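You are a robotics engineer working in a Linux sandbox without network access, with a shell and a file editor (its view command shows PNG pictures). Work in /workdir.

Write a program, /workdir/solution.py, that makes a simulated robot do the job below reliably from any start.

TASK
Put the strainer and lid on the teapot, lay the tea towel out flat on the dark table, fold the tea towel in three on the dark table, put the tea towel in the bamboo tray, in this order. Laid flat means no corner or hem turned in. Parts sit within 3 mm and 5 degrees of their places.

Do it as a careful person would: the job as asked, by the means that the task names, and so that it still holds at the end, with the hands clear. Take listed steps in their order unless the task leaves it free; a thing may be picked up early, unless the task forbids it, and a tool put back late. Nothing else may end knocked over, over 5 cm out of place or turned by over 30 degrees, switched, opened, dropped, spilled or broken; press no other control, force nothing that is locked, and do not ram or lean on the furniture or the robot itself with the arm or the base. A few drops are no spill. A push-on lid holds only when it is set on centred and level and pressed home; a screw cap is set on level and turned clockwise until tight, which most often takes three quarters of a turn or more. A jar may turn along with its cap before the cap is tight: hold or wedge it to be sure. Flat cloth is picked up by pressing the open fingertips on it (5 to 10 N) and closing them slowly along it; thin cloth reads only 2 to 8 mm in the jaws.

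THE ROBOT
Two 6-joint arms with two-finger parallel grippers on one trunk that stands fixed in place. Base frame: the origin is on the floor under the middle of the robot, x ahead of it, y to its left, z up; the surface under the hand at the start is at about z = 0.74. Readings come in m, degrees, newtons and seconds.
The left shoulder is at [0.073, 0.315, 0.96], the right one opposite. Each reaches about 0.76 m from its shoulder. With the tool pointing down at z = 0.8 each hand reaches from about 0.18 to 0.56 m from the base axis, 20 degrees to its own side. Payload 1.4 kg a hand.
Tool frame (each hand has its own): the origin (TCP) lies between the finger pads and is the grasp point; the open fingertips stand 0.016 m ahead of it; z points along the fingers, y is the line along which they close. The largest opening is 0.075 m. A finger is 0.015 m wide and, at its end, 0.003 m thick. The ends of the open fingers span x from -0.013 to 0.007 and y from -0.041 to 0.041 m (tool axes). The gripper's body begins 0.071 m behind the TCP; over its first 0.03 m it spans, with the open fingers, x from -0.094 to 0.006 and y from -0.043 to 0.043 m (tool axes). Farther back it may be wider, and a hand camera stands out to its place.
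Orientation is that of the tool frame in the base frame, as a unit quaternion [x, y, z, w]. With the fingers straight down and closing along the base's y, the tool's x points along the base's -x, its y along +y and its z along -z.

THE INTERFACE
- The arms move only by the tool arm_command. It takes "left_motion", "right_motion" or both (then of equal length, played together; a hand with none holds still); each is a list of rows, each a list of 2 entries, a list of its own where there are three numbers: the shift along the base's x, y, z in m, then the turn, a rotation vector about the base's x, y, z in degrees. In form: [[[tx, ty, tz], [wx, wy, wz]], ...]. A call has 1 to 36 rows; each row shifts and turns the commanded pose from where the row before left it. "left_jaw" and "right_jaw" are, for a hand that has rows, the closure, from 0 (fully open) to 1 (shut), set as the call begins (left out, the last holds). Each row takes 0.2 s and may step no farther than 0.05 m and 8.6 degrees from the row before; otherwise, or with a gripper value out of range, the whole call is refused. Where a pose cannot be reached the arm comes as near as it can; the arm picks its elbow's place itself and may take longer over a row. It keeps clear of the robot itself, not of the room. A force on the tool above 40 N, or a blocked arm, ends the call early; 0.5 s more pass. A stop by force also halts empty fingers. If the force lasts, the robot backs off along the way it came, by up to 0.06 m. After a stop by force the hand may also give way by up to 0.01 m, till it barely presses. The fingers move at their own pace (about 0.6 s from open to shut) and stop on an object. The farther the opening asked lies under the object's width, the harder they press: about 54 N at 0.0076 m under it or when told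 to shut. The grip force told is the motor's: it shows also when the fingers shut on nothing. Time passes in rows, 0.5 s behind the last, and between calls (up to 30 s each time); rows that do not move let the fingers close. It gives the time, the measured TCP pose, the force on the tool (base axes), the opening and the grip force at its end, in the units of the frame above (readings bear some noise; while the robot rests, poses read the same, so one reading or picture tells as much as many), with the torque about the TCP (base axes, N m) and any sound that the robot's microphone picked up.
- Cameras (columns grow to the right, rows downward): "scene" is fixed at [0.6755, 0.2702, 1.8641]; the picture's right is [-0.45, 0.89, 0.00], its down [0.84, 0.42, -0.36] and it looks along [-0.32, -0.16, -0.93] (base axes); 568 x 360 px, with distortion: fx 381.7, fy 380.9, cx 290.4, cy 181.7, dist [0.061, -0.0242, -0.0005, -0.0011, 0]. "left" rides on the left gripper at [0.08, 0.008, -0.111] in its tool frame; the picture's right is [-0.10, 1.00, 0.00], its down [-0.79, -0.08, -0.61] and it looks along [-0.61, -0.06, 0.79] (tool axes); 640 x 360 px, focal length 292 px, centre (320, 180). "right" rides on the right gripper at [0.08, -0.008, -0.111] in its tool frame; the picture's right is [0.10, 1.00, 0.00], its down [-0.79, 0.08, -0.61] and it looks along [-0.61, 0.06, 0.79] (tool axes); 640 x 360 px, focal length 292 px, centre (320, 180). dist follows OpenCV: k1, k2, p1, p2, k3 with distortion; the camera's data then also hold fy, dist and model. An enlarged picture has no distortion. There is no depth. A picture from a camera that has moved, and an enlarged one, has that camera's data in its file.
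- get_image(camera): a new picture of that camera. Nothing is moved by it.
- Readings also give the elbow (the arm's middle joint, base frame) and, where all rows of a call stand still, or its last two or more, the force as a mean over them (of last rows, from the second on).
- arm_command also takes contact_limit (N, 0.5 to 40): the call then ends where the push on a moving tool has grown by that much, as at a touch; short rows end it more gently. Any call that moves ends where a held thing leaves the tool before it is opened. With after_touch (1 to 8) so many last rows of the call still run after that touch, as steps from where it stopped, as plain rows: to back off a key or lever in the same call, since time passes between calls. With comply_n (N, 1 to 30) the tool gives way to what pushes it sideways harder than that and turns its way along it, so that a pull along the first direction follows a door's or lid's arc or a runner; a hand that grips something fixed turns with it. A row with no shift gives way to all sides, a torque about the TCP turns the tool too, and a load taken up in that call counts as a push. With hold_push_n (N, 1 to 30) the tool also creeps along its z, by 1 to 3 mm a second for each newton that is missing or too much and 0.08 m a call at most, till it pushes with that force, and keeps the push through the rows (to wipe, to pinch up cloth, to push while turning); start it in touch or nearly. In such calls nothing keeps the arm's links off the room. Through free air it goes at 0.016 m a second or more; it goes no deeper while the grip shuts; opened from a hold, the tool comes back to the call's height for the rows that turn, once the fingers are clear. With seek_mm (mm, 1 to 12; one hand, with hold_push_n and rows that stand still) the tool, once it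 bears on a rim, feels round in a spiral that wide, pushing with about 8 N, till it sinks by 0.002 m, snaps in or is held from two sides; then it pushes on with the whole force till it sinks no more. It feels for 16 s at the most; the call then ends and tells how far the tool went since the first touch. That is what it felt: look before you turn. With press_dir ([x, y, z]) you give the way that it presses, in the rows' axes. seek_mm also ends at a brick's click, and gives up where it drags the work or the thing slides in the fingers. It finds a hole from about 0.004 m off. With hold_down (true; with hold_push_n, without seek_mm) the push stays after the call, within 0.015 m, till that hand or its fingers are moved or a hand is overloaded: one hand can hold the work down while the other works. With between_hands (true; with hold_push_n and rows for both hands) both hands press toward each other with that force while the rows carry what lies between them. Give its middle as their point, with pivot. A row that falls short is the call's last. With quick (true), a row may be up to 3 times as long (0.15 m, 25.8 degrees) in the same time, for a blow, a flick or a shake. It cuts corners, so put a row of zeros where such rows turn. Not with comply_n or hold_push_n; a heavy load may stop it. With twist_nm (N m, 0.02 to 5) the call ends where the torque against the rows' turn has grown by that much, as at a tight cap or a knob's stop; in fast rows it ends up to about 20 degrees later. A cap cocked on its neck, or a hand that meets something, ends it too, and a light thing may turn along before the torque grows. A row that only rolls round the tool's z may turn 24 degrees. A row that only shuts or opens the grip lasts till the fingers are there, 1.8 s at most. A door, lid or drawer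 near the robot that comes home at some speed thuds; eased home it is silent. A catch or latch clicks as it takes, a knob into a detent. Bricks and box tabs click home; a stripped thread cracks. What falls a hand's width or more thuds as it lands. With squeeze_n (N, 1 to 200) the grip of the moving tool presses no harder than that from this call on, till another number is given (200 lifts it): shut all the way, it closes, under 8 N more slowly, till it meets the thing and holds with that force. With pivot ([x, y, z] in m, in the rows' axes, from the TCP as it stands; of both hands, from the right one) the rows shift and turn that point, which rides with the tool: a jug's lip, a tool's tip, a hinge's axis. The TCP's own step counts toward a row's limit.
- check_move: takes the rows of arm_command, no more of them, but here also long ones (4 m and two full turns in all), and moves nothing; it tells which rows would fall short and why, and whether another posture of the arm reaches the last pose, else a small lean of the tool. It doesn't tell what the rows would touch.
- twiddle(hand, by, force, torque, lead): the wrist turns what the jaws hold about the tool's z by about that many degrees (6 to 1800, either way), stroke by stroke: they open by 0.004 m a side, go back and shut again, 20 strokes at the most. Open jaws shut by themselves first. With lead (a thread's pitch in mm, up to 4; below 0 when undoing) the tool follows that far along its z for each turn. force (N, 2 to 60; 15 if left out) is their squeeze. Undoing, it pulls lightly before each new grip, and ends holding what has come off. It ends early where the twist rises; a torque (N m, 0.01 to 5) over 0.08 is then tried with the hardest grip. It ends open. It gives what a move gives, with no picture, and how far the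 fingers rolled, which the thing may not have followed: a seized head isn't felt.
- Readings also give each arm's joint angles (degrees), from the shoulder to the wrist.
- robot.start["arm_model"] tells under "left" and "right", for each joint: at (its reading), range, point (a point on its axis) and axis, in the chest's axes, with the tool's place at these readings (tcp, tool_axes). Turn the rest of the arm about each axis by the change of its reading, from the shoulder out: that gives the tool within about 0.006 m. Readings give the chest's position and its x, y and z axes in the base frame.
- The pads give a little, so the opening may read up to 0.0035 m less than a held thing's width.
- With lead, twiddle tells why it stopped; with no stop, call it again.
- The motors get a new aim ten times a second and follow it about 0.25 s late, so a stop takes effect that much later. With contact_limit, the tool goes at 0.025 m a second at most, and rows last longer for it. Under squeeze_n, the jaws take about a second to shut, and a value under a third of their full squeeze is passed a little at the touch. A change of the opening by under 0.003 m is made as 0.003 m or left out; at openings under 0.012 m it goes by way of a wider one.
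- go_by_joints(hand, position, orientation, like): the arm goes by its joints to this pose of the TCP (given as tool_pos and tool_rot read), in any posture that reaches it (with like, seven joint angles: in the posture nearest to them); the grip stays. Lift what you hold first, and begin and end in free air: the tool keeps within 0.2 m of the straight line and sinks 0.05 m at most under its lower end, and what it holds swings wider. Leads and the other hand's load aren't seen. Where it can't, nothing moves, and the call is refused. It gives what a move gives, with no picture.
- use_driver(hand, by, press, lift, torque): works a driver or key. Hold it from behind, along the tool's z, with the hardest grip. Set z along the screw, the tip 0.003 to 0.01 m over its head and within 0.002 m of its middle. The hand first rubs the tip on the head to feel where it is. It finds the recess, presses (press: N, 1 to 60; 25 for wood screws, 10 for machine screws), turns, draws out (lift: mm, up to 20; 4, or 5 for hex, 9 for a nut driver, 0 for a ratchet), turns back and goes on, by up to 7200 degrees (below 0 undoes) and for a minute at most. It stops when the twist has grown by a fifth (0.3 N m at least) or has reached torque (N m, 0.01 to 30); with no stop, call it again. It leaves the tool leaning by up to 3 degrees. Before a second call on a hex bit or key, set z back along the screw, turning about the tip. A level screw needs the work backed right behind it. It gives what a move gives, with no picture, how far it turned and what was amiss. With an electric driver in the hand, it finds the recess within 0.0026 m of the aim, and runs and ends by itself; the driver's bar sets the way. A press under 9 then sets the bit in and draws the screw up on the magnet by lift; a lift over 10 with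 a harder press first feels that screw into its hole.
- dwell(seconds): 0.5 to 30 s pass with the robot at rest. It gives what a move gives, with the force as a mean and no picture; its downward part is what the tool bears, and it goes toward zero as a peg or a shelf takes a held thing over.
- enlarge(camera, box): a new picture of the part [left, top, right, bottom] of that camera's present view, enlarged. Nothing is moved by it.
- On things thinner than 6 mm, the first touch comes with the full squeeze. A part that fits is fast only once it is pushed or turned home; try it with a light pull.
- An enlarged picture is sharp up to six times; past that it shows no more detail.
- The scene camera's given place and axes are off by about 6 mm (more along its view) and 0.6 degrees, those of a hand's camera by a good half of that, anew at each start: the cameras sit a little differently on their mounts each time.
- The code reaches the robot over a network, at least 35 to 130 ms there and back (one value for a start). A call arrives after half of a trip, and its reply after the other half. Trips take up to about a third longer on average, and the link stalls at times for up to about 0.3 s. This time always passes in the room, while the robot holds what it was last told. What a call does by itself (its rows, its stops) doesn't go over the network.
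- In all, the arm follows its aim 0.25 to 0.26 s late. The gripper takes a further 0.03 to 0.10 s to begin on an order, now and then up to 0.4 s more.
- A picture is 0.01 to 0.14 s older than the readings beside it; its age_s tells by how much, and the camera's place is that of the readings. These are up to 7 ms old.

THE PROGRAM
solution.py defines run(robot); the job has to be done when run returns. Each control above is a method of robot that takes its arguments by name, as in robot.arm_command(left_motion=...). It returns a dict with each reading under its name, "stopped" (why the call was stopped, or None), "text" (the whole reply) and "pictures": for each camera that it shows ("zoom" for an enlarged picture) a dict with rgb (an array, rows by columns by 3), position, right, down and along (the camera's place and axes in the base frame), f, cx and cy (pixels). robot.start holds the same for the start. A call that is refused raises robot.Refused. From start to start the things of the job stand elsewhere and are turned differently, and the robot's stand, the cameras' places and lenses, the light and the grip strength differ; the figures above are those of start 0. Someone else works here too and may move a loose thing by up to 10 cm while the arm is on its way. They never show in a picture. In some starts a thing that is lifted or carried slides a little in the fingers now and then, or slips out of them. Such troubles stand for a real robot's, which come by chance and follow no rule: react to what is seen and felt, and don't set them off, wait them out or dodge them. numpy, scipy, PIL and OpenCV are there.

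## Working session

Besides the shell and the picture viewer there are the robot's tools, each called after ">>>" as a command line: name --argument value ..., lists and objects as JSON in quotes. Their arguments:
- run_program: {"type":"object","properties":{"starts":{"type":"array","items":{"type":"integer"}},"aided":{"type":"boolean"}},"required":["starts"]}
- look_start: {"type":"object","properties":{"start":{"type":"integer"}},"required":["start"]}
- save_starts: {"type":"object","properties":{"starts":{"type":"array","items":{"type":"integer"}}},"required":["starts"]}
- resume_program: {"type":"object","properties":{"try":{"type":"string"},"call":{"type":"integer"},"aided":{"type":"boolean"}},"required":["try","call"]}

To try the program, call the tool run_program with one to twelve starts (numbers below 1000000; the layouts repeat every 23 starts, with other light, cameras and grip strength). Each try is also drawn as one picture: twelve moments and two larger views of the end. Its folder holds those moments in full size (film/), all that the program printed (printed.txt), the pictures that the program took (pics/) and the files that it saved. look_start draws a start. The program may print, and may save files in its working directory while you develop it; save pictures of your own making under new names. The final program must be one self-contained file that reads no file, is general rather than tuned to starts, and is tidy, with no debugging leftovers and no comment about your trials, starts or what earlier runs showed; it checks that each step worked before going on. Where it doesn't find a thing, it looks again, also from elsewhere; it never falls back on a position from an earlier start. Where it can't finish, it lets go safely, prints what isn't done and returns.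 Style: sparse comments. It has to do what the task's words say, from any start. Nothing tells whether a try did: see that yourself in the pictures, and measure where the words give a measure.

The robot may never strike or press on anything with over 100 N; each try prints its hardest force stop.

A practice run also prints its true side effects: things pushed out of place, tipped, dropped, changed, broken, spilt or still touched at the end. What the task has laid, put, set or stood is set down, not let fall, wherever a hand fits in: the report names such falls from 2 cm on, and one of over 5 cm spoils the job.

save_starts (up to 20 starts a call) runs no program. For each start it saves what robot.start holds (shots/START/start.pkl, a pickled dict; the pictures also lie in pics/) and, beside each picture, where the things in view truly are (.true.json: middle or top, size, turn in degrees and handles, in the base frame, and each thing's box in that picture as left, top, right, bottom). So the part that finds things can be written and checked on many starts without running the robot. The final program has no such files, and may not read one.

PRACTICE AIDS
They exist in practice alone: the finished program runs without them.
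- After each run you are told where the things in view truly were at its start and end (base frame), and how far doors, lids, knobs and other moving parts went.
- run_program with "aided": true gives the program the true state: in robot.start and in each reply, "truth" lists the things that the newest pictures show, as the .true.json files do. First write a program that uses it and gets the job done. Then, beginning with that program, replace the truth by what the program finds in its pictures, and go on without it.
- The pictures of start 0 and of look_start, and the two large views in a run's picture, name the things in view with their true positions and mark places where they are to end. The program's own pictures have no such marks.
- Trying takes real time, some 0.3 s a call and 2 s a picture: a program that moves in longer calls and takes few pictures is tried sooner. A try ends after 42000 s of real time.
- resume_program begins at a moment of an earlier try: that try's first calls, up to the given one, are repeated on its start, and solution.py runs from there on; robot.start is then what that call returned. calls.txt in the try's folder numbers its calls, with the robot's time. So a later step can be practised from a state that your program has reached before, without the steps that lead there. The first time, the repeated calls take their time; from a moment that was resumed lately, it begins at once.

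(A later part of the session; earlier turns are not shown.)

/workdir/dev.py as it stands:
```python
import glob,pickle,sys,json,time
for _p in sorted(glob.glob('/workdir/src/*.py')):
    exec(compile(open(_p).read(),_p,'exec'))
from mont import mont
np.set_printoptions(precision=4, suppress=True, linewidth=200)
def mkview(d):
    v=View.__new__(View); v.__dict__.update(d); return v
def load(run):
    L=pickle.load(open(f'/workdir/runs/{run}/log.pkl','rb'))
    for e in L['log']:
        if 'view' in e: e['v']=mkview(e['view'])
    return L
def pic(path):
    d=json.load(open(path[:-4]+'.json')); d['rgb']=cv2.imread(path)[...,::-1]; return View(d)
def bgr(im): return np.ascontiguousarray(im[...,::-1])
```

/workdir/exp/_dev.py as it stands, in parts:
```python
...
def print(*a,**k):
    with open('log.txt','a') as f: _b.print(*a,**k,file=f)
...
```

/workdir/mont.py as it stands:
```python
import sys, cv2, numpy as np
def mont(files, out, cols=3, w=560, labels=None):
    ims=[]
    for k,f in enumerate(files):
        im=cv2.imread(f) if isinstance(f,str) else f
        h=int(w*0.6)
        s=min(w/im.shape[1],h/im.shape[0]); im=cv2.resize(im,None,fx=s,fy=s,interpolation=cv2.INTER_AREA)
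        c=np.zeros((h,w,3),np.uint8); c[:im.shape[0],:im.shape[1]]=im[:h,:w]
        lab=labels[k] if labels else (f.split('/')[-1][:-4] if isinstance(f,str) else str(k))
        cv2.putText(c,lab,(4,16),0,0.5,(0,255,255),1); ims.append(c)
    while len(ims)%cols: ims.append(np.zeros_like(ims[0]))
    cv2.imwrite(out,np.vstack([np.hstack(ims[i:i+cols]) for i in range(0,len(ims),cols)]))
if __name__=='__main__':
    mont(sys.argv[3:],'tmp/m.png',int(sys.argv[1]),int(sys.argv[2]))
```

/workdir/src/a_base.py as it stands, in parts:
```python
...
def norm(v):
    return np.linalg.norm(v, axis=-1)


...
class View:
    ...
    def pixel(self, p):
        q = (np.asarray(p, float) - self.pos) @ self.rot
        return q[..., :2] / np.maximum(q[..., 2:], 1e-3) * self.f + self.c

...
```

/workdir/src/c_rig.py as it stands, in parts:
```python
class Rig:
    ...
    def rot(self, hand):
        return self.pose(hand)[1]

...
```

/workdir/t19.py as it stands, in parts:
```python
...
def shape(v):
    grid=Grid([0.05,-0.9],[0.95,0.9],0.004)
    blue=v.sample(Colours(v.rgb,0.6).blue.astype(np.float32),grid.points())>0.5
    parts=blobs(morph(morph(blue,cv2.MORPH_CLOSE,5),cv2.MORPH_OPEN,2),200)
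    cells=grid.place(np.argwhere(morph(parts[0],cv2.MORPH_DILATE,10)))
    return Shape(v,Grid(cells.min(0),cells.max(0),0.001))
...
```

View /workdir/tmp/m.png

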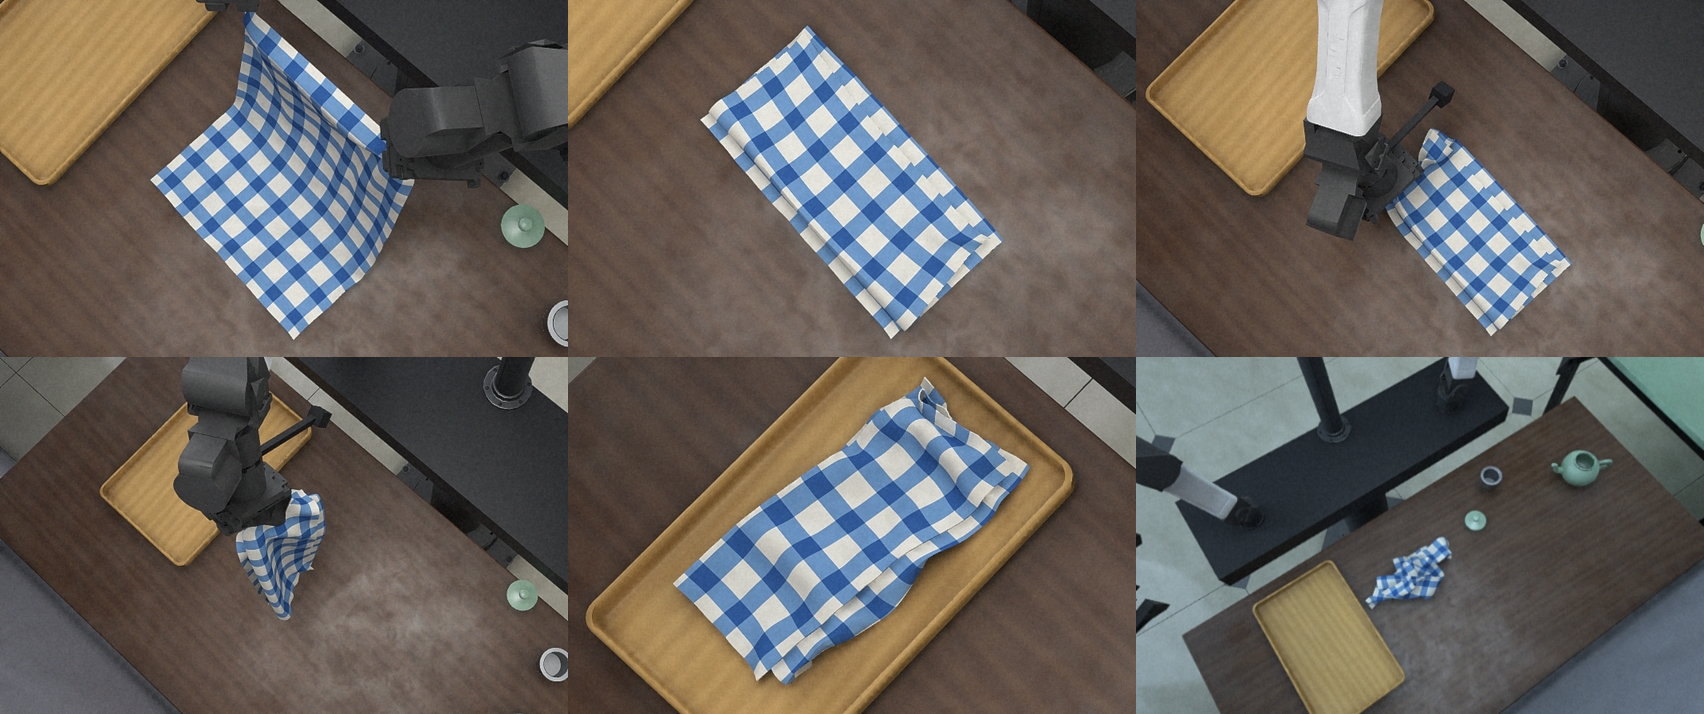

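```bash
cd /workdir
cat src/e_round.py src/f_teapot.py
```

```text
Fit = collections.namedtuple("Fit", "share middle axis")


class Round:
    """A round thing, known by its circular edges.

    Each has a radius and a height in mm, and shows when a face of the first slope is turned to the camera and one of
    the second slope is turned away.
    """

    def __init__(self, *edges):
        self.edges = np.array(edges) * [0.001, 0.001, 1, 1]

    def marks(self, eye, axis, count):
        """Points on the edges, the tangents there, and which of them show."""
        a = unit(np.cross(axis, [0.6, 0.8, 0.01]))
        out = heading(np.arange(count) * 360 / count) @ [a, np.cross(axis, a)]
        radius, height, *slopes = self.edges.T[..., None, None]
        points = out * radius + axis * height
        front, back = (dot(out * np.sin(s) + axis * np.cos(s), unit(eye - points)) for s in np.radians(slopes))
        return points.reshape(-1, 3), np.tile(np.cross(axis, out), (len(points), 1)), ((front > 0.04) & (back < 0)).ravel()

    def cover(self, view, fit):
        """The pixels that the thing hides."""
        points, along, _ = self.marks(view.pos - fit.middle, fit.axis, 90)
        hull = cv2.convexHull(view.pixel(fit.middle + points + 0.001 * np.cross(along, fit.axis)).round().astype(np.int32))
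        return cv2.fillConvexPoly(np.zeros(view.rgb.shape[:2], np.uint8), hull, 1) > 0

    def trace(self, view, middle, axis, count=180):
        """The marks that face the camera: offsets from the middle, pixels and normals."""
        points, along, facing = self.marks(view.pos - middle, axis, count)
        px = view.pixel(middle + points[facing])
        return points[facing], px, unit(left_of(view.pixel(middle + points[facing] + 0.001 * along[facing]) - px))

    @staticmethod
    def slopes(view, sigma):
        """The gradients of brightness and colour, as complex numbers, relative to the brightness round about."""
        r, g, b = blur(view.rgb, sigma).transpose(2, 0, 1)
        rises = [np.dot([1j, 1], np.stack(np.gradient(c), -2)) for c in (g, 2 * (r - b), 3 * g - 1.5 * (r + b))]
        return np.array(rises) * sigma / (blur(g, 8) + 8)

    def search(self, view, middle, axis, reach, shown):
        """A few places near a guess where many edges of the picture run along the marks."""
        slopes = self.slopes(view, max(1.2, 0.0005 * view.f[0] / norm(middle - view.pos)))
        edges = np.pad((slopes ** 2).sum(0) / ((abs(slopes) ** 2).sum(0) + 0.04 ** 2) * shown, 1)
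        points, _, normal = self.trace(view, middle, axis, 48)
        span = np.arange(-reach, reach + 1e-4, 0.001)
        shifts = np.array(list(itertools.product(span, span, np.arange(-0.005, 0.0051, 0.001))))
        px = np.clip(view.pixel(middle + points + shifts[:, None]) + 1.5, 0, np.array(edges.shape[::-1]) - 1).astype(int)
        score = (edges[px[..., 1], px[..., 0]] @ (normal @ [1, -1j]) ** 2).real
        for _ in range(4):
            best = shifts[score.argmax()]
            score[norm(shifts - best) < 0.0025] = -1
            yield middle + best

    def refine(self, view, slopes, shown, start, axis, height, play):
        """Fits the marks to the nearest edges; the share is that of the marks which were met."""
        scale = view.f[0] / norm(start - view.pos)
        steps = np.linspace(-2, 2, 41)

        def read(image, px):
            return ndimage.map_coordinates(image, [px[..., 1], px[..., 0]], order=1)

        def gaps(v):
            px = view.pixel(start + v[:3] / 1000 + points @ turn([v[3], v[4], 0]).T)
            return dot(px - found, normal)[used] / max(scale * 0.0002, 0.5)

        def residual(v):
            gap = gaps(v)
            return np.r_[gap / (1 + gap ** 2) ** 0.35, (start[2] + v[2] / 1000 - height) / 0.003, v[3:] / play]

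        v = np.zeros(5)
        for width in (0.0008, 0.0006, 0.0004, 0.0003):
            tilt = turn([v[3], v[4], 0])
            points, px, normal = self.trace(view, start + v[:3] / 1000, tilt @ axis)
            points, visible = points @ tilt, read(shown, px) > 0.99
            line = px[:, None] + normal[:, None] * steps[:, None] * max(width * scale, 1)
            rise = norm(np.stack([(read(s, line) * (normal @ [1, -1j])[:, None]).real for s in slopes], -1))
            peak = np.pad((rise[:, 1:-1] > rise[:, :-2]) & (rise[:, 1:-1] >= rise[:, 2:]), ((0, 0), (1, 1)))
            worth = peak * np.sqrt(rise) * (rise > 0.012) * np.exp(-steps ** 2 / 2)
            found, used = line[np.arange(len(px)), worth.argmax(1)], visible & worth.any(1)
            v = optimize.least_squares(residual, v, max_nfev=15).x
        return Fit(np.exp(-gaps(v) ** 2 / 2).sum() / max(visible.sum(), 55), start + v[:3] / 1000, turn([v[3], v[4], 0]) @ axis)

    def find(self, view, middle, axis=UP, reach=0.008, play=0.4, hidden=False, least=0.38):
        """The best fit near a guess, whose axis may be off by about play degrees; None if the thing isn't there."""
        shown = np.pad(np.ones(np.array(view.rgb.shape[:2]) - 6), 3) * np.logical_not(hidden)
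        slopes = self.slopes(view, 1.2)
        starts = [middle, *self.search(view, middle, axis, reach, shown)]
        fit = max((self.refine(view, slopes, shown, start, axis, middle[2], play) for start in starts), key=lambda f: f.share)
        return fit if fit.share > least else None


SIDE_EDGES = (41.5, -16.2, 38, 51), (48.1, -24.4, 49, 80), (51.7, -45.3, 78, 100)
FLANGE_EDGES = (29, 0, 0, 180), (22.6, 0, 0, 180), (21.4, -1.2, -45, 180), (29, -10, 92, 180)
BELLY = Round(*SIDE_EDGES)
POT = Round(*SIDE_EDGES, (27.5, 0, 0, 180), (26, -1.3, -45, 180))
FLANGE = Round(*FLANGE_EDGES)
STRAINER = Round(*FLANGE_EDGES, (24.2, -57.2, 102, 180))
LID = Round((29, 0, 0, 180), (29, -4, 92, 180))


# Heights are those of a part's first edge: over the table, over its seat's first edge, and of the fingertips over it.
Part = collections.namedtuple("Part", "name shape top seat standing seated depth grip width")


class Teapot:
    """Puts the strainer and the lid on the teapot with the left hand."""

    PARTS = (Part("strainer", STRAINER, FLANGE, POT, 0.06, 0.01, 0.05, -0.008, 0.057),
             Part("lid", LID, LID, FLANGE, 0.0115, 0.004, 0.0075, 0.0105, 0.017))
    HAND = "left"

    def __init__(self, rig, room, planner):
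        self.rig, self.room, self.planner = rig, room, planner
        self.wrong, self.stack = [], 0.0

    def survey(self, attempt=0):
        self.planner.park(way=attempt)
        self.room.survey(self.rig.look("scene"), self.wrong)

    def look(self, middle, pot=None):
        corners = np.array([[1, 1, 0], [1, -1, 0], [-1, 1, 0], [-1, -1, 0]])
        points = [middle + 0.042 * corners] + ([] if pot is None else [pot - 0.03 * UP + 0.048 * corners])
        return self.rig.close_up(self.HAND, np.concatenate(points))

    def grip_pose(self, part, middle, rot):
        """The tool's place with the fingertips' lowest corner at the part's grip height."""
        return middle + (part.grip + 0.007 * abs(rot[2, 0])) * UP + 0.004 * rot[:, 2] * [1, 1, 0] - TIP * rot[:, 2]

    def turns(self, part, here, there, leans=(0, 10, 20, 30, 38)):
        """The hand's turns for taking a part and for setting it down, at one lean; and their cost."""
        rots = np.array([[tool(yaw, lean) for yaw in range(-180, 180, 5)] for lean in leans])
        costs = []
        for middle, rise in ((here, 0.05), (there, part.depth + 0.02)):
            (q, low), (_, high) = (self.planner.strain(self.HAND, middle + (part.grip + z) * UP, rots) for z in (0, rise))
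            costs.append(low + high + (q[..., 5] / 200) ** 2)
        total = costs[0].min(1) + costs[1].min(1) + (np.array(leans) / 60) ** 2
        k = total.argmin()
        return rots[k, costs[0][k].argmin()], rots[k, costs[1][k].argmin()], total[k]

    def nudge(self, pos, rot):
        """Moves the command by what the hand lacks of a pose."""
        here, turned = self.rig.pose(self.HAND)
        n = int(max(norm(pos - here) / 0.02, norm(turn_of(rot @ turned.T)) / 5)) + 1
        return self.rig.send({self.HAND: [((pos - here) / n, turn_of(rot @ turned.T) / n)] * n})

    def holds(self, part):
        return abs(self.rig.width(self.HAND) - part.width) < 0.005

    def let_go(self, part):
        self.rig.jaws({self.HAND: max(0, 1 - (part.width + 0.025) / 0.075)}, rows=2)
        self.rig.settle([self.HAND])
        self.rig.shift({self.HAND: 0.04 * UP})

    def take(self, part, middle, rot):
        """Grips a part that was seen near a place; returns its middle."""
        rig, hand = self.rig, self.HAND
        shape = part.shape if middle[2] < Room.POT_TOP else part.top
        self.planner.travel({hand: (self.grip_pose(part, middle, rot) + TIP * rot[:, 2] + 0.045 * UP, rot)}, jaws={hand: 0})
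        rig.sight(hand)
        for reach in (0.016, 0.006, 0.004, 0.004):
            found = shape.find(self.look(middle), middle, reach=reach, play=2, least=0.55)
            if not found:
                self.wrong.append(middle)
                rig.shift({hand: 0.04 * UP})
                raise Mishap
            middle = found.middle
            if norm(self.grip_pose(part, middle, rot) - rig.pos(hand)) < 0.0018:
                break
            self.nudge(self.grip_pose(part, middle, rot), rot)
        rig.jaws({hand: 1}, rows=3, squeeze_n=30)
        if not self.holds(part):
            self.let_go(part)
            raise Mishap
        rig.settle([hand])
        self.room.lift(part.name)
        return middle

    def inside(self, middle, axis=UP):
        """The place and the axis of the held part in the tool's frame."""
        pos, rot = self.rig.pose(self.HAND)
        return [(middle - pos) @ rot, axis @ rot]

    def align(self, part, inside, shapes, seat, height, slack):
        """Brings the held part level to a height over a seat, by sight; returns both middles, or None."""
        rig, hand = self.rig, self.HAND
        for k in range(7):
            if not self.holds(part):
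                raise Mishap
            pos, rot = rig.pose(hand)
            view = self.look(pos + rot @ inside[0], seat)
            pos, rot = rig.pose(hand)
            tries = (shapes[0].find(view, pos + rot @ inside[0], rot @ turn([0, tilt, 0]) @ inside[1], play=4, least=least)
                     for least in (0.6, 0.45) for tilt in (0, 7, -7, 15, -15))
            held = next(filter(None, tries), None)
            found = held and shapes[1].find(view, seat, reach=0.006 if k else 0.014, hidden=shapes[0].cover(view, held))
            if not found or rig.reading(hand)[0][2] - rig.aim[hand][0][2] > 0.02:
                return None
            seat, inside[:] = found.middle, self.inside(held.middle, held.axis)
            level = np.degrees(np.cross(held.axis, UP))
            miss = seat + height * UP - held.middle
            if norm(miss[:2]) < slack + 0.00015 * k and abs(miss[2]) < 0.003 and norm(level) < 1.5:
                return held.middle, seat
            self.nudge(seat + height * UP + turn(level) @ (pos - held.middle), turn(level) @ rot)
        return None

    def lower(self, pos, rot):
        """Lowers the hand to a pose; False if it stops short."""
        for _ in range(2):
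            if not self.nudge(pos, rot) and self.rig.pos(self.HAND)[2] < pos[2] + 0.006:
                return True
        return False

    def insert(self, part, inside, middle, seat):
        """Lowers an aligned part into its seat and centres it on the pot; returns the middle of the pot's mouth, or None."""
        pos, rot = self.rig.pose(self.HAND)
        home = pos + seat + part.seated * UP - middle
        deep = part.seat is POT
        if not all(self.lower(home + height * UP, rot) for height in ([part.depth - 0.012, 0.01] if deep else [part.depth])):
            return None
        if not deep:
            self.nudge(home - 0.008 * UP, rot)
        height = self.stack + part.seated + 0.0015 * deep
        centred = self.align(part, inside, (part.top, BELLY), seat - self.stack * UP, height, 0.0007 if deep else 0.0014)
        return centred and centred[1:]

    def set_down(self, part, inside, spot, rot):
        here, tip = self.rig.tip(self.HAND), spot + rot @ (TIP * UP - inside[0])
        way = [at(p, max(here[2], tip[2] + 0.02)) for p in (here, tip)] + [tip - 0.004 * UP]
        self.planner.follow({self.HAND: way}, {self.HAND: rot}, exact=True, step=0.025)
        self.let_go(part)

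    def move_aside(self, part, middle, home, cost):
        """Moves a part to a free place from which it is easier to bring home, if there is one."""
        spots = [middle + at(r * heading(a), 0) for r in (0.06, 0.1) for a in range(0, 360, 45)]
        self.room.lift(part.name)
        plans = [(self.turns(part, middle, p, (-30, -20, -10, 0, 20)), self.turns(part, p, home)[2], p)
                 for p in spots if self.room.free(p) > 0.045]
        plans = [(turns[2] + onward, turns, p) for turns, onward, p in plans if turns[2] + onward < cost - 1]
        if not plans:
            return None
        _, (first, last, _), spot = min(plans, key=lambda plan: plan[0])
        middle = self.take(part, middle, first)
        self.set_down(part, self.inside(middle), at(spot, middle[2]), last)
        return spot

    def check(self, part, mouth):
        """Where a part lies on the pot, and how far from its place; None if it isn't there."""
        home = mouth + (self.stack + part.seated) * UP
        view = self.look(home, mouth)
        top = part.top.find(view, home, play=4)
        pot = top and BELLY.find(view, mouth, hidden=part.top.cover(view, top))
        if not pot:
            return top and (top.middle, np.inf)
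        self.room.pot = pot.middle[:2]
        miss = top.middle - pot.middle - (self.stack + part.seated) * UP
        return top.middle, max(norm(miss[:2]), abs(miss[2]), 0.04 * norm(top.axis[:2]))

    def put_on(self, part, middle):
        """Takes a part from a place to the teapot; returns where it lies then and how far from its place, if known."""
        rig, hand, room = self.rig, self.HAND, self.room
        home = at(room.pot, room.POT_TOP + self.stack + part.seated)
        first, last, cost = self.turns(part, middle, home)
        if cost > 2 and middle[2] < room.POT_TOP and (spot := self.move_aside(part, middle, home, cost)) is not None:
            return spot, np.inf
        middle = self.take(part, middle, first)
        inside = self.inside(middle)
        height = part.seated + part.depth + 0.01
        for attempt in range(3):
            seat = at(room.pot, room.POT_TOP + self.stack)
            tip = seat + height * UP + last @ (TIP * UP - inside[0])
            way = [at(rig.tip(hand), tip[2] + 0.012), tip + 0.012 * UP, tip + 0.002 * UP]
            self.planner.follow({hand: way}, {hand: last}, exact=True, step=0.035)
            rig.settle([hand])
            rig.sight(hand)
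            aligned = self.align(part, inside, (part.shape, part.seat), seat, height, 0.001 if part.seat is POT else 0.0006)
            mouth = aligned and self.insert(part, inside, *aligned)
            if mouth:
                self.let_go(part)
                return self.check(part, *mouth)
            rig.settle([hand])
            self.nudge(at(rig.pos(hand), tip[2] + 0.03), rig.rot(hand))
            if not aligned:
                self.survey(attempt)
                last = turn([0, 0, bearing(room.pot - rig.arms[hand].base) - bearing(seat[:2] - rig.arms[hand].base)]) @ last
        self.set_down(part, inside, middle, first)
        return None

    def place(self, part):
        """Works until a part sits in its place."""
        room, lies, tried = self.room, None, 0
        for attempt in range(7):
            if attempt and not lies:
                room.loose.add(part.name)
                self.survey(attempt - 1)
            seen = room.parts.get(part.name, room.pot)
            on_pot = norm(seen[:2] - room.pot) < 0.04
            middle = at(room.pot, room.POT_TOP + self.stack + part.seated) if on_pot else at(seen, TABLE + part.standing)
            try:
                lies = self.put_on(part, lies[0] if lies else middle)
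            except Mishap:
                lies = None
            if lies and lies[1] < (0.003 if tried else 0.002):
                self.stack += part.seated
                room.pot_top = room.POT_TOP + self.stack + (0.024 if part.shape is LID else 0)
                return
            tried += bool(lies) and lies[1] < np.inf
        raise Failure(f"the {part.name} is not in its place on the teapot")
```

```bash
cd /workdir && for s in 019_start231 019_start235 019_start245 019_start249 018_start19; do echo == $s; grep -n "left the tool\|thud" runs/$s/moves.txt | head -3 | cut -c1-200; grep "TEA" runs/$s/log.txt | head -4 | cut -c1-220; ls runs/$s/pics/*scene*png | head -12 | xargs -n1 basename | tr '\n' ' '; echo; done; ls runs/019_start231; grep -l "left the tool" runs/01[789]*/moves.txt
```

```text
== 019_start231
9:25 t=32 n=9 | l tip=[0.548 0.168 0.891] lag=[ 87. -21. -10.] z=[ 0.6 -0.2 -0.8] F=[-2.  1.  2.] w=26.9/0 STOP stopped in row 6 (left hand): the held thing left the tool; the commanded pose is now th
   TEA survey t 37.0 ('apot', [0.631, 0.135, 0.778], 0) ('iner', [0.416, 0.206, 0.767], 84) (' lid', [0.316, 0.149, 0.757], 0)
   TEA survey t 52.5 ('apot', [0.631, 0.135, 0.778], 0) ('iner', [0.416, 0.206, 0.767], 84) (' lid', [0.316, 0.149, 0.757], 0)
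   TEA survey t 73.8 ('apot', [0.631, 0.135, 0.778], 0) ('iner', [0.416, 0.206, 0.767], 84) (' lid', [0.316, 0.149, 0.757], 0)
   TEA survey t 82.9 ('apot', [0.631, 0.135, 0.778], 0) ('iner', [0.416, 0.206, 0.767], 84) (' lid', [0.316, 0.149, 0.757], 0)
000_scene.png 002_scene.png 032_scene.png 033_scene.png 041_scene.png 042_scene.png 060_scene.png 061_scene.png 068_scene.png 069_scene.png 076_scene.png 077_scene.png 
== 019_start235
15:37 t=44 n=8 | l tip=[0.44  0.403 0.89 ] lag=[  1. -58. -11.] z=[ 0.  0. -1.] F=[7. 2. 1.] w=10.8/0 STOP stopped in row 6 (left hand): the held thing left the tool; the commanded pose is now the mea
   TEA survey t 29.9 ('apot', [0.444, 0.345, 0.778], 0) ('iner', [0.439, 0.485, 0.77], 0) (' lid', [0.297, 0.207, 0.757], 0)
   TEA survey t 47.8 ('apot', [0.444, 0.345, 0.778], 0) ('iner', [0.427, 0.511, 0.767], 84) (' lid', [0.297, 0.207, 0.757], 0)
   TEA survey t 58.2 ('apot', [0.444, 0.345, 0.778], 0) ('iner', [0.427, 0.511, 0.767], 84) (' lid', [0.297, 0.207, 0.757], 0)
   TEA survey t 69.0 ('apot', [0.444, 0.345, 0.778], 0) ('iner', [0.427, 0.511, 0.767], 84) (' lid', [0.297, 0.207, 0.757], 0)
000_scene.png 002_scene.png 027_scene.png 028_scene.png 046_scene.png 047_scene.png 054_scene.png 055_scene.png 062_scene.png 063_scene.png 070_scene.png 071_scene.png 
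== 019_start245
12:30 t=34 n=13 | l tip=[0.489 0.109 0.895] lag=[118. -23. -12.] z=[ 0.4 -0.3 -0.9] F=[-1.  2.  2.] w=20.5/0 STOP stopped in row 9 (left hand): the held thing left the tool; the commanded pose is now 
   TEA survey t 38.9 ('apot', [0.602, 0.08, 0.778], 0) ('iner', [0.365, 0.061, 0.767], 84) (' lid', [0.32, 0.002, 0.757], 0)
   TEA survey t 48.9 ('apot', [0.602, 0.08, 0.778], 0) ('iner', [0.365, 0.061, 0.767], 84) (' lid', [0.32, 0.002, 0.757], 0)
   TEA survey t 58.0 ('apot', [0.602, 0.08, 0.778], 0) ('iner', [0.365, 0.061, 0.767], 84) (' lid', [0.32, 0.002, 0.757], 0)
   TEA survey t 67.6 ('apot', [0.602, 0.08, 0.778], 0) ('iner', [0.365, 0.061, 0.767], 84) (' lid', [0.32, 0.002, 0.757], 0)
000_scene.png 002_scene.png 038_scene.png 039_scene.png 046_scene.png 047_scene.png 054_scene.png 055_scene.png 062_scene.png 063_scene.png 070_scene.png 071_scene.png 
== 019_start249
18:42 t=52 n=7 | l tip=[0.412 0.42  0.88 ] lag=[ 3. -2. -0.] z=[-0. -0. -1.] F=[-8. -4. -1.] w=2.3/0 STOP stopped in row 7 (left hand): the held thing left the tool; the commanded pose is now the meas
   TEA survey t 39.5 ('apot', [0.418, 0.429, 0.778], 0) ('iner', [0.319, 0.464, 0.77], 0) (' lid', [0.207, 0.267, 0.757], 0)
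   TEA survey t 55.2 ('apot', [0.418, 0.429, 0.778], 0) ('iner', [0.428, 0.428, 0.833], 44) (' lid', [0.207, 0.267, 0.757], 0)
   TEA survey t 63.8 ('apot', [0.418, 0.429, 0.778], 0) ('iner', [0.428, 0.428, 0.833], 44) (' lid', [0.207, 0.267, 0.757], 0)
   TEA survey t 70.5 ('apot', [0.418, 0.429, 0.778], 0) ('iner', [0.428, 0.428, 0.833], 44) (' lid', [0.207, 0.267, 0.757], 0)
000_scene.png 002_scene.png 036_scene.png 037_scene.png 051_scene.png 052_scene.png 059_scene.png 060_scene.png 067_scene.png 068_scene.png 075_scene.png 076_scene.png 
== 018_start19
28:58 n=13 dt=1.9 | l tip=[0.28  0.239 0.865] lag=[132. 217.  -6.] z=[ 0.  0. -1.] F=[ 0.  0. -1.] w=0.0/8 STOP stopped in row 5 (left hand): the held thing left the tool; the commanded pose is now th
000_scene.png 002_scene.png 045_scene.png 057_scene.png 071_scene.png 072_scene.png 097_scene.png 100_scene.png 
calls.txt
film
film.png
log.pkl
log.txt
moves.txt
pics
printed.txt
solution.py
runs/018_start19/moves.txt
runs/019_start231/moves.txt
runs/019_start233/moves.txt
runs/019_start235/moves.txt
runs/019_start245/moves.txt
runs/019_start249/moves.txt
```

```bash
cd /workdir && grep "left the tool" runs/019_start233/moves.txt | cut -c1-160; tail -25 runs/018_start19/log.txt | cut -c1-200 | grep -v find | tail -12; for s in 231 235 245 249; do grep -i "fell\|fall\|drop\|tipped" runs/019_start$s/printed.txt | head -3; done; python3 - <<'E'
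from dev import *
import os
ims=[]
for s,p,n in (('231',(.416,.206,.767),32),('235',(.427,.511,.767),27),('245',(.365,.061,.767),38),('249',(.428,.428,.833),36)):
    row=[]
    fs=sorted(glob.glob(f'runs/019_start{s}/pics/*.png'))
    v=pic(f'runs/019_start{s}/pics/{n:03d}_scene.png'); c=v.pixel(np.array(p)).astype(int)
    row.append(cv2.resize(bgr(np.pad(v.rgb,((50,50),(50,50),(0,0)))[c[1]+14:c[1]+86,c[0]+14:c[0]+86]),(250,250),interpolation=cv2.INTER_CUBIC))
    after=[f for f in fs if int(os.path.basename(f)[:3])>n+1 and ('left' in f or 'zoom' in f)][:3]
    row+=[cv2.resize(cv2.imread(f),(444,250)) for f in after]
    ims.append(np.hstack(row))
cv2.imwrite('tmp/m.png',np.vstack(ims))
E
```

```text
171 t=226 n=2 | l tip=[0.282 0.026 0.746] lag=[  1.  -1. -23.] z=[-0. -0. -1.] F=[ 1. -0. 14.] w=3.0/6 | r tip=[ 0.278 -0.33   0.739] lag=[ -1.  -1. -10.] z=[-0
   align MISHAP
   put_on MISHAP
   survey -> None t 76.3
     {'strainer': array([0.408, 0.446, 0.8  ]), 'lid': array([0.2651, 0.2179, 0.775 ])} [0.4108 0.4493]
   truth survey t 76.3 real 368 ('apot', [0.418, 0.429, 0.778], 0) ('iner', [0.419, 0.428, 0.796], 0) (' lid', [0.271, 0.199, 0.757], 0)
    SHUT l z=0.761 F=3 lean=0 open=75 w=16.8 
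   take -> [0.2642 0.2159 0.7516] t 88.1
   align -> (array([0.411 , 0.4421, 0.8527]), array([0.4113, 0.442 , 0.8277])) t 95.7
   insert -> True t 98.4
   put_on -> (array([0.4102, 0.4412, 0.8317]), np.True_) t 101.0
   truth put t 101.0 real 495 ('apot', [0.418, 0.429, 0.778], 0) ('iner', [0.419, 0.428, 0.796], 0) (' lid', [0.419, 0.428, 0.836], 0)
   truth end t 104.8 real 508 ('apot', [0.418, 0.429, 0.778], 0) ('iner', [0.419, 0.428, 0.796], 0) (' lid', [0.419, 0.428, 0.836], 0)
```

View /workdir/tmp/m.png

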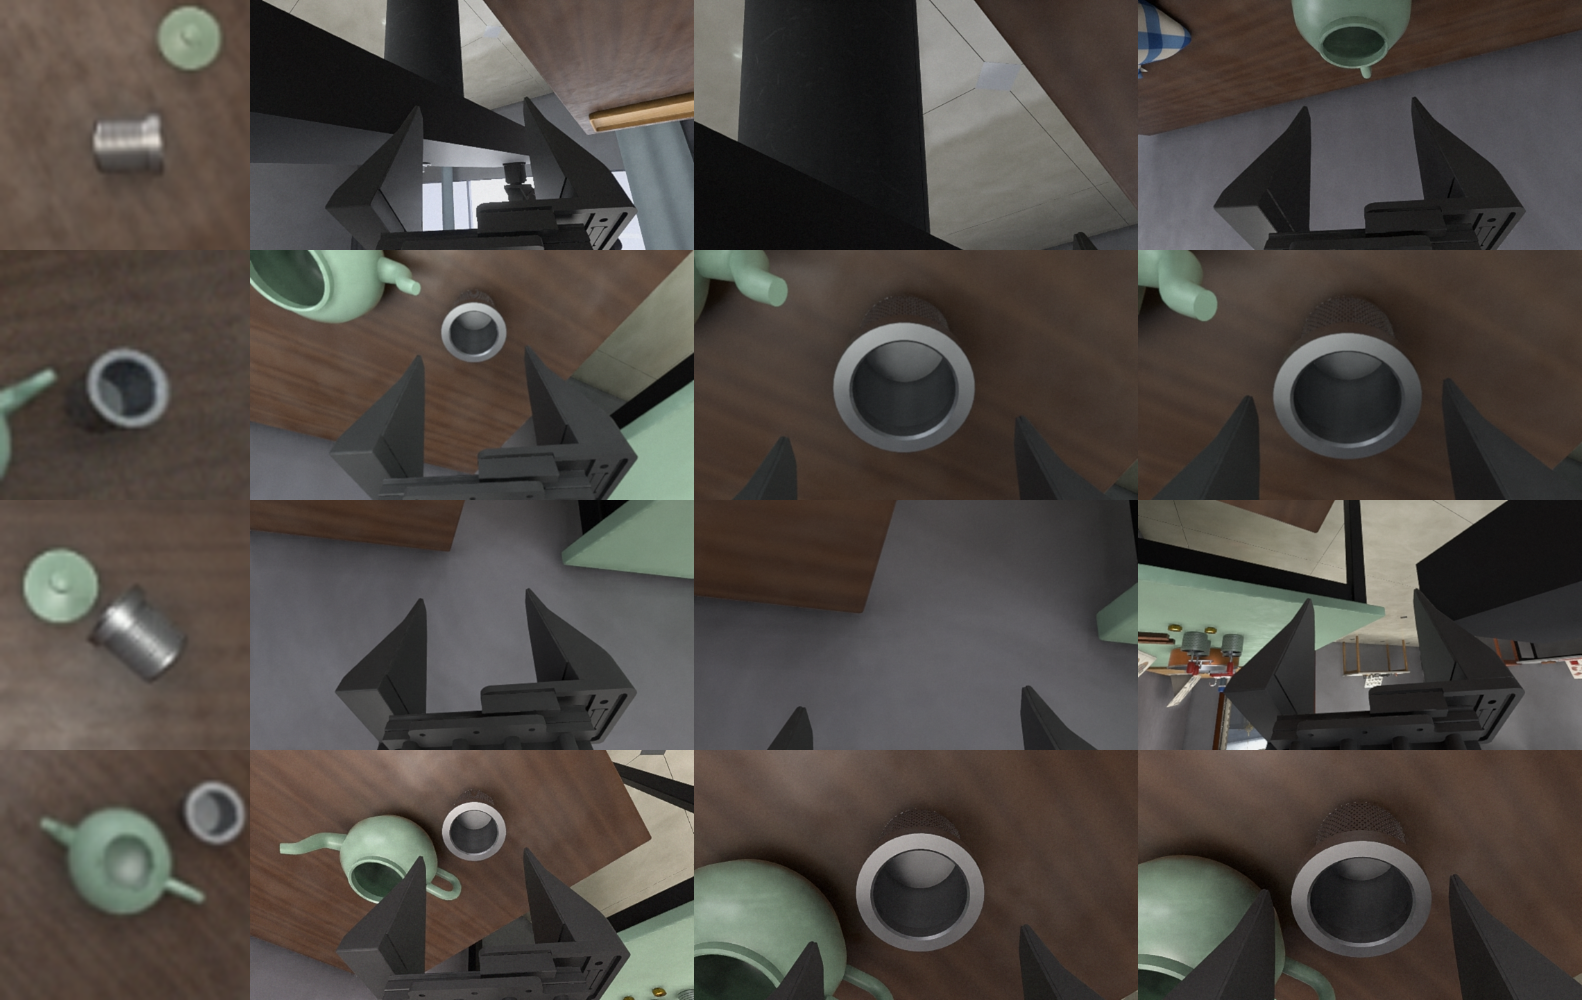

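```bash
cd /workdir && python3 - <<'E'
from dev import *
import os
out=[]
for s,p,n in (('231',(.416,.206,.767),32),('235',(.427,.511,.767),46),('245',(.365,.061,.767),38),('249',(.428,.428,.833),51)):
    row=[];names=[]
    for f in sorted(glob.glob(f'runs/019_start{s}/pics/*.png')):
        k=int(os.path.basename(f)[:3])
        if k<n: continue
        v=pic(f); c=v.pixel(np.array(p)); r=0.07*v.f[0]/norm(np.array(p)-v.pos)
        if (np.array(p)-v.pos)@v.rot[:,2]<0 or not(0<c[0]<v.rgb.shape[1] and 0<c[1]<v.rgb.shape[0]): continue
        if 'scene' in f and any('scene' in x for x in names): continue
        im=cv2.getRectSubPix(bgr(v.rgb),(int(2*r),int(2*r)),tuple(c)); im=cv2.resize(im,(230,230),interpolation=cv2.INTER_CUBIC)
        cv2.putText(im,os.path.basename(f)[:-4],(3,12),0,.45,(0,255,255),1); row.append(im); names.append(f)
    print(s,len(row))
    out.append(np.hstack((row+[0*row[0]]*7)[:7]))
cv2.imwrite('tmp/m.png',np.vstack(out))
E
python3 -c "
import json;d=json.load(open('/workdir/shots/0/pics/000_scene.true.json'));print(d)" | cut -c1-1500
```

```text
231 1
235 2
245 1
249 11
{'time_s': 0.0, 'things': [{'name': 'teapot', 'centre': [0.397, 0.52, 0.778], 'size': [0.18, 0.101, 0.076], 'yaw': 62.0, 'tilt': 0, 'foot_top_z': [0.74, 0.816], 'box': [393, 247, 437, 304]}, {'name': 'tea strainer', 'centre': [0.283, 0.29, 0.77], 'size': [0.058, 0.058, 0.06], 'yaw': -4.0, 'tilt': 0, 'foot_top_z': [0.74, 0.8], 'box': [342, 195, 362, 217]}, {'name': 'teapot lid', 'centre': [0.353, 0.19, 0.757], 'size': [0.058, 0.058, 0.035], 'yaw': -62.0, 'tilt': 0, 'foot_top_z': [0.74, 0.775], 'box': [302, 207, 320, 225]}, {'name': 'tea towel', 'centre': [0.385, -0.03, 0.76], 'corners': [[0.399, -0.177, 0.741], [0.403, 0.072, 0.741], [0.352, 0.092, 0.741], [0.372, -0.18, 0.748]],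 'top_z': 0.812, 'own_corners': [[0.403, 0.072, 0.741], [0.347, 0.009, 0.741], [0.399, -0.177, 0.741], [0.389, -0.053, 0.796]], 'lies_open': 0.18, 'box': [199, 170, 282, 216]}, {'name': 'dark table', 'top': [0.485, 0.05, 0.74], 'size': [1.28, 0.58], 'yaw': -90.0}, {'name': 'towel tray', 'top': [0.41, -0.31, 0.746], 'size': [0.218, 0.358], 'yaw': -90.0}, {'name': 'bamboo tray', 'centre': [0.41, -0.31, 0.751], 'size': [0.23, 0.37, 0.022], 'yaw': -90.0, 'tilt': 0, 'foot_top_z': [0.74, 0.762], 'box': [94, 105, 214, 231]}]}
```

View /workdir/tmp/m.png

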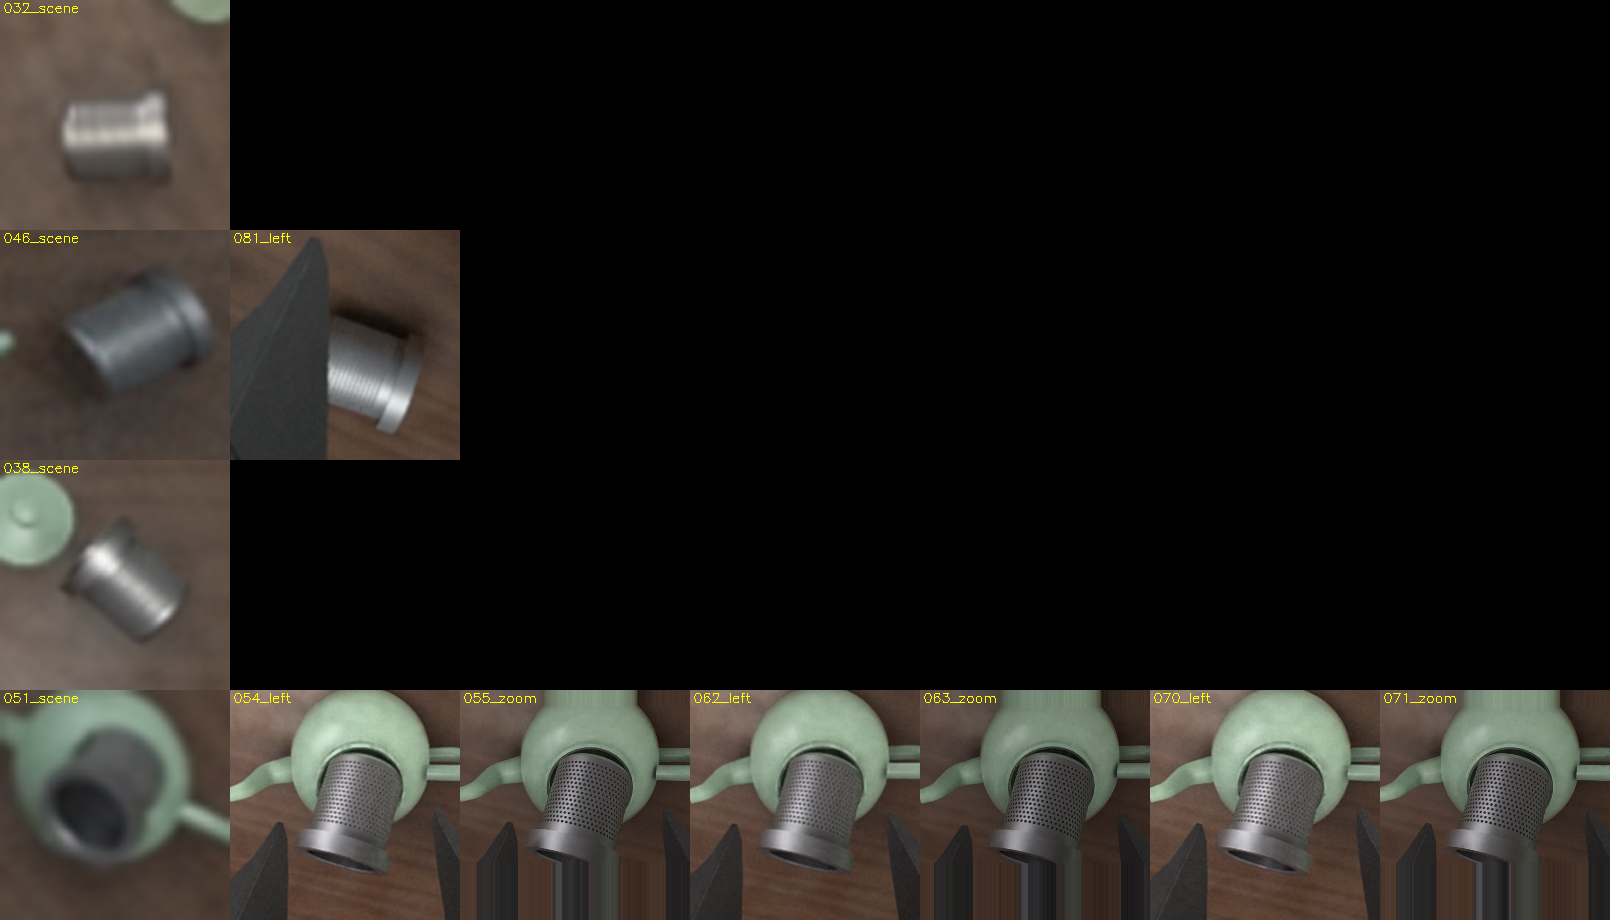

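```bash
cd /workdir && for s in 230 233 234 237 239 242 250 251; do echo == $s; grep "TEA put\|put_on ->" runs/019_start$s/log.txt | sed -e 's/array//g; s/np.float64//g; s/  */ /g' | cut -c1-170; done; tail -5 runs/019_start233/printed.txt | cut -c1-400; ls runs/019_start233/film
```

```text
== 230
 put_on -> (([0.4006, 0.5253, 0.8282]), (0.0007889342044994364)) t 46.7
 TEA put t 46.7 ('apot', [0.397, 0.52, 0.778], 0) ('iner', [0.397, 0.521, 0.796], 0) (' lid', [0.353, 0.19, 0.757], 0)
 put_on -> (([0.3996, 0.5254, 0.8316]), (0.0006143908125243176)) t 74.1
 TEA put t 74.1 ('apot', [0.397, 0.52, 0.778], 0) ('iner', [0.397, 0.521, 0.796], 0) (' lid', [0.397, 0.521, 0.836], 0)
== 233
 put_on -> (([0.5111, 0.1464, 0.8299]), (0.0009185530045924383)) t 51.4
 TEA put t 51.4 ('apot', [0.515, 0.146, 0.778], 0) ('iner', [0.515, 0.147, 0.796], 0) (' lid', [0.29, 0.1, 0.757], 0)
 put_on -> (([0.5123, 0.1461, 0.8336]), (0.0020350493352933696)) t 82.9
 TEA put t 82.9 ('apot', [0.515, 0.146, 0.778], 0) ('iner', [0.516, 0.147, 0.796], 0) (' lid', [0.517, 0.147, 0.836], 0)
 put_on -> (([0.5128, 0.1457, 0.8337]), (0.0019201794583100806)) t 108.2
 TEA put t 108.2 ('apot', [0.515, 0.146, 0.778], 0) ('iner', [0.517, 0.146, 0.796], 0) (' lid', [0.517, 0.146, 0.836], 0)
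== 234
 put_on -> (([0.6444, 0.1565, 0.826 ]), (0.0012757098305873538)) t 83.1
 TEA put t 83.1 ('apot', [0.627, 0.152, 0.778], 0) ('iner', [0.626, 0.152, 0.796], 0) (' lid', [0.258, 0.448, 0.757], 0)
 put_on -> (([0.6462, 0.1567, 0.83 ]), (0.000976343612493254)) t 119.2
 TEA put t 119.2 ('apot', [0.627, 0.152, 0.778], 0) ('iner', [0.628, 0.151, 0.796], 0) (' lid', [0.628, 0.151, 0.836], 0)
== 237
 put_on -> (([0.5834, 0.3146, 0.8245]), (0.0006158018680616408)) t 46.4
 TEA put t 46.4 ('apot', [0.58, 0.322, 0.778], 0) ('iner', [0.579, 0.321, 0.796], 0) (' lid', [0.349, 0.188, 0.757], 0)
 put_on -> (([0.5841, 0.3148, 0.8293]), (0.0016404222076683707)) t 72.9
 TEA put t 72.9 ('apot', [0.58, 0.322, 0.778], 0) ('iner', [0.58, 0.321, 0.796], 0) (' lid', [0.581, 0.321, 0.836], 0)
== 239
 put_on -> (([0.5663, 0.3519, 0.8275]), (0.0006546668028098759)) t 44.9
 TEA put t 44.9 ('apot', [0.554, 0.345, 0.778], 0) ('iner', [0.555, 0.344, 0.796], 0) (' lid', [0.366, 0.245, 0.757], 0)
 put_on -> (([0.5678, 0.3521, 0.8314]), (0.0018126169842631703)) t 74.0
 TEA put t 74.0 ('apot', [0.554, 0.345, 0.778], 0) ('iner', [0.556, 0.344, 0.796], 0) (' lid', [0.557, 0.345, 0.836], 0)
== 242
 put_on -> (([0.4931, 0.3927, 0.8245]), (0.0006086778873043449)) t 71.0
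 TEA put t 71.0 ('apot', [0.49, 0.407, 0.778], 0) ('iner', [0.491, 0.408, 0.796], 0) (' lid', [0.372, 0.233, 0.757], 0)
 put_on -> (([0.4916, 0.3943, 0.8297]), (0.0005753760001585175)) t 95.5
 TEA put t 95.5 ('apot', [0.49, 0.407, 0.778], 0) ('iner', [0.49, 0.408, 0.796], 0) (' lid', [0.49, 0.407, 0.836], 0)
== 250
 put_on -> (([0.3864, 0.0242, 0.8241]), (0.001086568850556133)) t 47.9
 TEA put t 47.9 ('apot', [0.388, 0.026, 0.778], 0) ('iner', [0.387, 0.027, 0.796], 0) (' lid', [0.302, 0.284, 0.757], 0)
 put_on -> (([0.3854, 0.0252, 0.8299]), (0.0012099687896704253)) t 70.3
 TEA put t 70.3 ('apot', [0.388, 0.026, 0.778], 0) ('iner', [0.387, 0.027, 0.796], 0) (' lid', [0.387, 0.027, 0.836], 0)
== 251
 put_on -> (([0.4615, 0.1126, 0.8305]), (0.0008442833046816781)) t 50.6
 TEA put t 50.6 ('apot', [0.468, 0.095, 0.778], 0) ('iner', [0.469, 0.095, 0.796], 0) (' lid', [0.401, 0.255, 0.757], 0)
 put_on -> (([0.4595, 0.1105, 0.8343]), (0.0015154838027726812)) t 74.2
 TEA put t 74.2 ('apot', [0.468, 0.095, 0.778], 0) ('iner', [0.469, 0.095, 0.796], 0) (' lid', [0.468, 0.095, 0.836], 0)
00_0s.png
01_28s.png
02_52s.png
03_75s.png
04_95s.png
05_113s.png
06_152s.png
07_193s.png
08_241s.png
09_282s.png
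10_339s.png
11_395s.png
```

```bash
cd /workdir && sed -n '/take/,$p' runs/019_start239/log.txt | grep -v "^LOOK\|truth\|choose\|SHUT" | head -60 | tail -36 | sed -e 's/array//g; s/  */ /g' | cut -c1-130; awk '$2~/t=(6[2-9]|7[0-4])$/' runs/019_start239/moves.txt | cut -c1-130
```

```text
 find FLANGE [-0.2 -0.1 0. ] [-0.3 -0.2] 0.72 
 find LID [ 0. -0. 0.] [0.1 0.1] 0.77 
 find FLANGE [-0.1 0.3 0.4] [-0.4 0.1] 0.71 
 find LID [-0.1 0. 0. ] [0.2 0.2] 0.76 
 find FLANGE [ 0. -0. 0.2] [-0.4 0. ] 0.72 
 align -> (([0.5674, 0.3528, 0.8477]), ([0.5667, 0.353 , 0.8269])) t 62.4
 find LID [0.1 0. 0.1] [-0.3 0.2] 0.75 
 find BELLY [-0.6 0.3 -0.1] [0.2 0.2] 0.76 
 find LID [-0.2 -0. 0.1] [-0.3 0.2] 0.78 
 find BELLY [-0. 0. 0.3] [0.2 0.2] 0.79 
 find LID [-0.1 0. -0. ] [-0.2 0.2] 0.76 
 find BELLY [-0.2 -0.1 -0.3] [0.2 0.2] 0.77 
 find LID [ 0.1 0. -0.1] [-0.3 0.1] 0.74 
 find BELLY [ 0.1 -1.4 0.3] [ 0.2 -0. ] 0.77 
 find LID [-0.2 -0.1 0.1] [-0.1 0.1] 0.7 
 find BELLY [-0.1 0.6 -0.2] [0.1 0.1] 0.77 
 find LID [ 0.1 -0. -0. ] [-0.4 -0. ] 0.81 
 find BELLY [ 0.3 -0.3 0.4] [0.2 0.1] 0.77 
 align -> (([0.5678, 0.3522, 0.8312]), ([0.5661, 0.352 , 0.8173])) t 71.3
 insert -> (([0.5661, 0.352 , 0.8173]),) t 71.3
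 find LID [1.7 0.1 0.1] [-0.3 0. ] 0.83 
 find BELLY [-0.1 -0.1 0.2] [0. 0.1] 0.8 
 put_on -> (([0.5678, 0.3521, 0.8314]), np.float64(0.0018126169842631703)) t 74.0
 TEA put t 74.0 ('apot', [0.554, 0.345, 0.778], 0) ('iner', [0.556, 0.344, 0.796], 0) (' lid', [0.557, 0.345, 0.836], 0)
 lay -> None t 104.4
 trail_out -> None t 104.4
 stretch -> 0.445 t 123.7
 lay -> None t 133.0
 stretch -> 0.398 t 202.4
 lay -> None t 212.2
 stretch -> 0.261 t 236.4
 cast -> None t 245.6
 stretch -> 0.27 t 265.1
 cast -> None t 273.9
 stretch -> 0.276 t 293.3
 cast -> None t 302.0
54 t=62 n=1 | l tip=[0.567 0.352 0.859] lag=[-3. -0.  1.] z=[ 0.3  0.1 -0.9] F=[10. -0.  1.] w=16.7/26 
56 t=64 n=1 | l tip=[0.564 0.353 0.849] lag=[-0. -1.  1.] z=[ 0.3  0.1 -0.9] F=[4. 0. 0.] w=16.7/26 
57 t=65 n=1 | l tip=[0.569 0.353 0.841] lag=[-2. -1. -7.] z=[ 0.3  0.1 -0.9] F=[3. 0. 4.] w=16.7/27 
59 t=66 n=1 | l tip=[0.569 0.353 0.842] lag=[-5. -1. -7.] z=[ 0.3  0.1 -0.9] F=[3. 0. 4.] w=16.7/26 
61 t=67 n=1 | l tip=[0.569 0.353 0.842] lag=[-7. -1. -7.] z=[ 0.3  0.1 -0.9] F=[ 4. -0.  3.] w=16.7/27 
63 t=69 n=1 | l tip=[0.568 0.352 0.841] lag=[-9. -1. -6.] z=[ 0.3  0.1 -0.9] F=[-0.  1.  2.] w=16.7/26 
65 t=70 n=1 | l tip=[0.568 0.352 0.841] lag=[-11.  -1.  -6.] z=[ 0.4  0.1 -0.9] F=[-9. -0.  0.] w=16.7/26 
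67 t=71 n=1 | l tip=[0.568 0.352 0.842] lag=[-13.  -1.  -7.] z=[ 0.4  0.1 -0.9] F=[13.  2.  2.] w=16.7/26 
69 t=73 n=2 | l tip=[0.559 0.352 0.837] lag=[-5. -1. -2.] z=[ 0.3  0.1 -0.9] F=[1. 0. 1.] w=41.5/0 
70 t=74 n=2 | l tip=[0.555 0.352 0.868] lag=[3. 0. 8.] z=[ 0.3  0.1 -1. ] F=[-1. -0. -2.] w=41.5/0 
```

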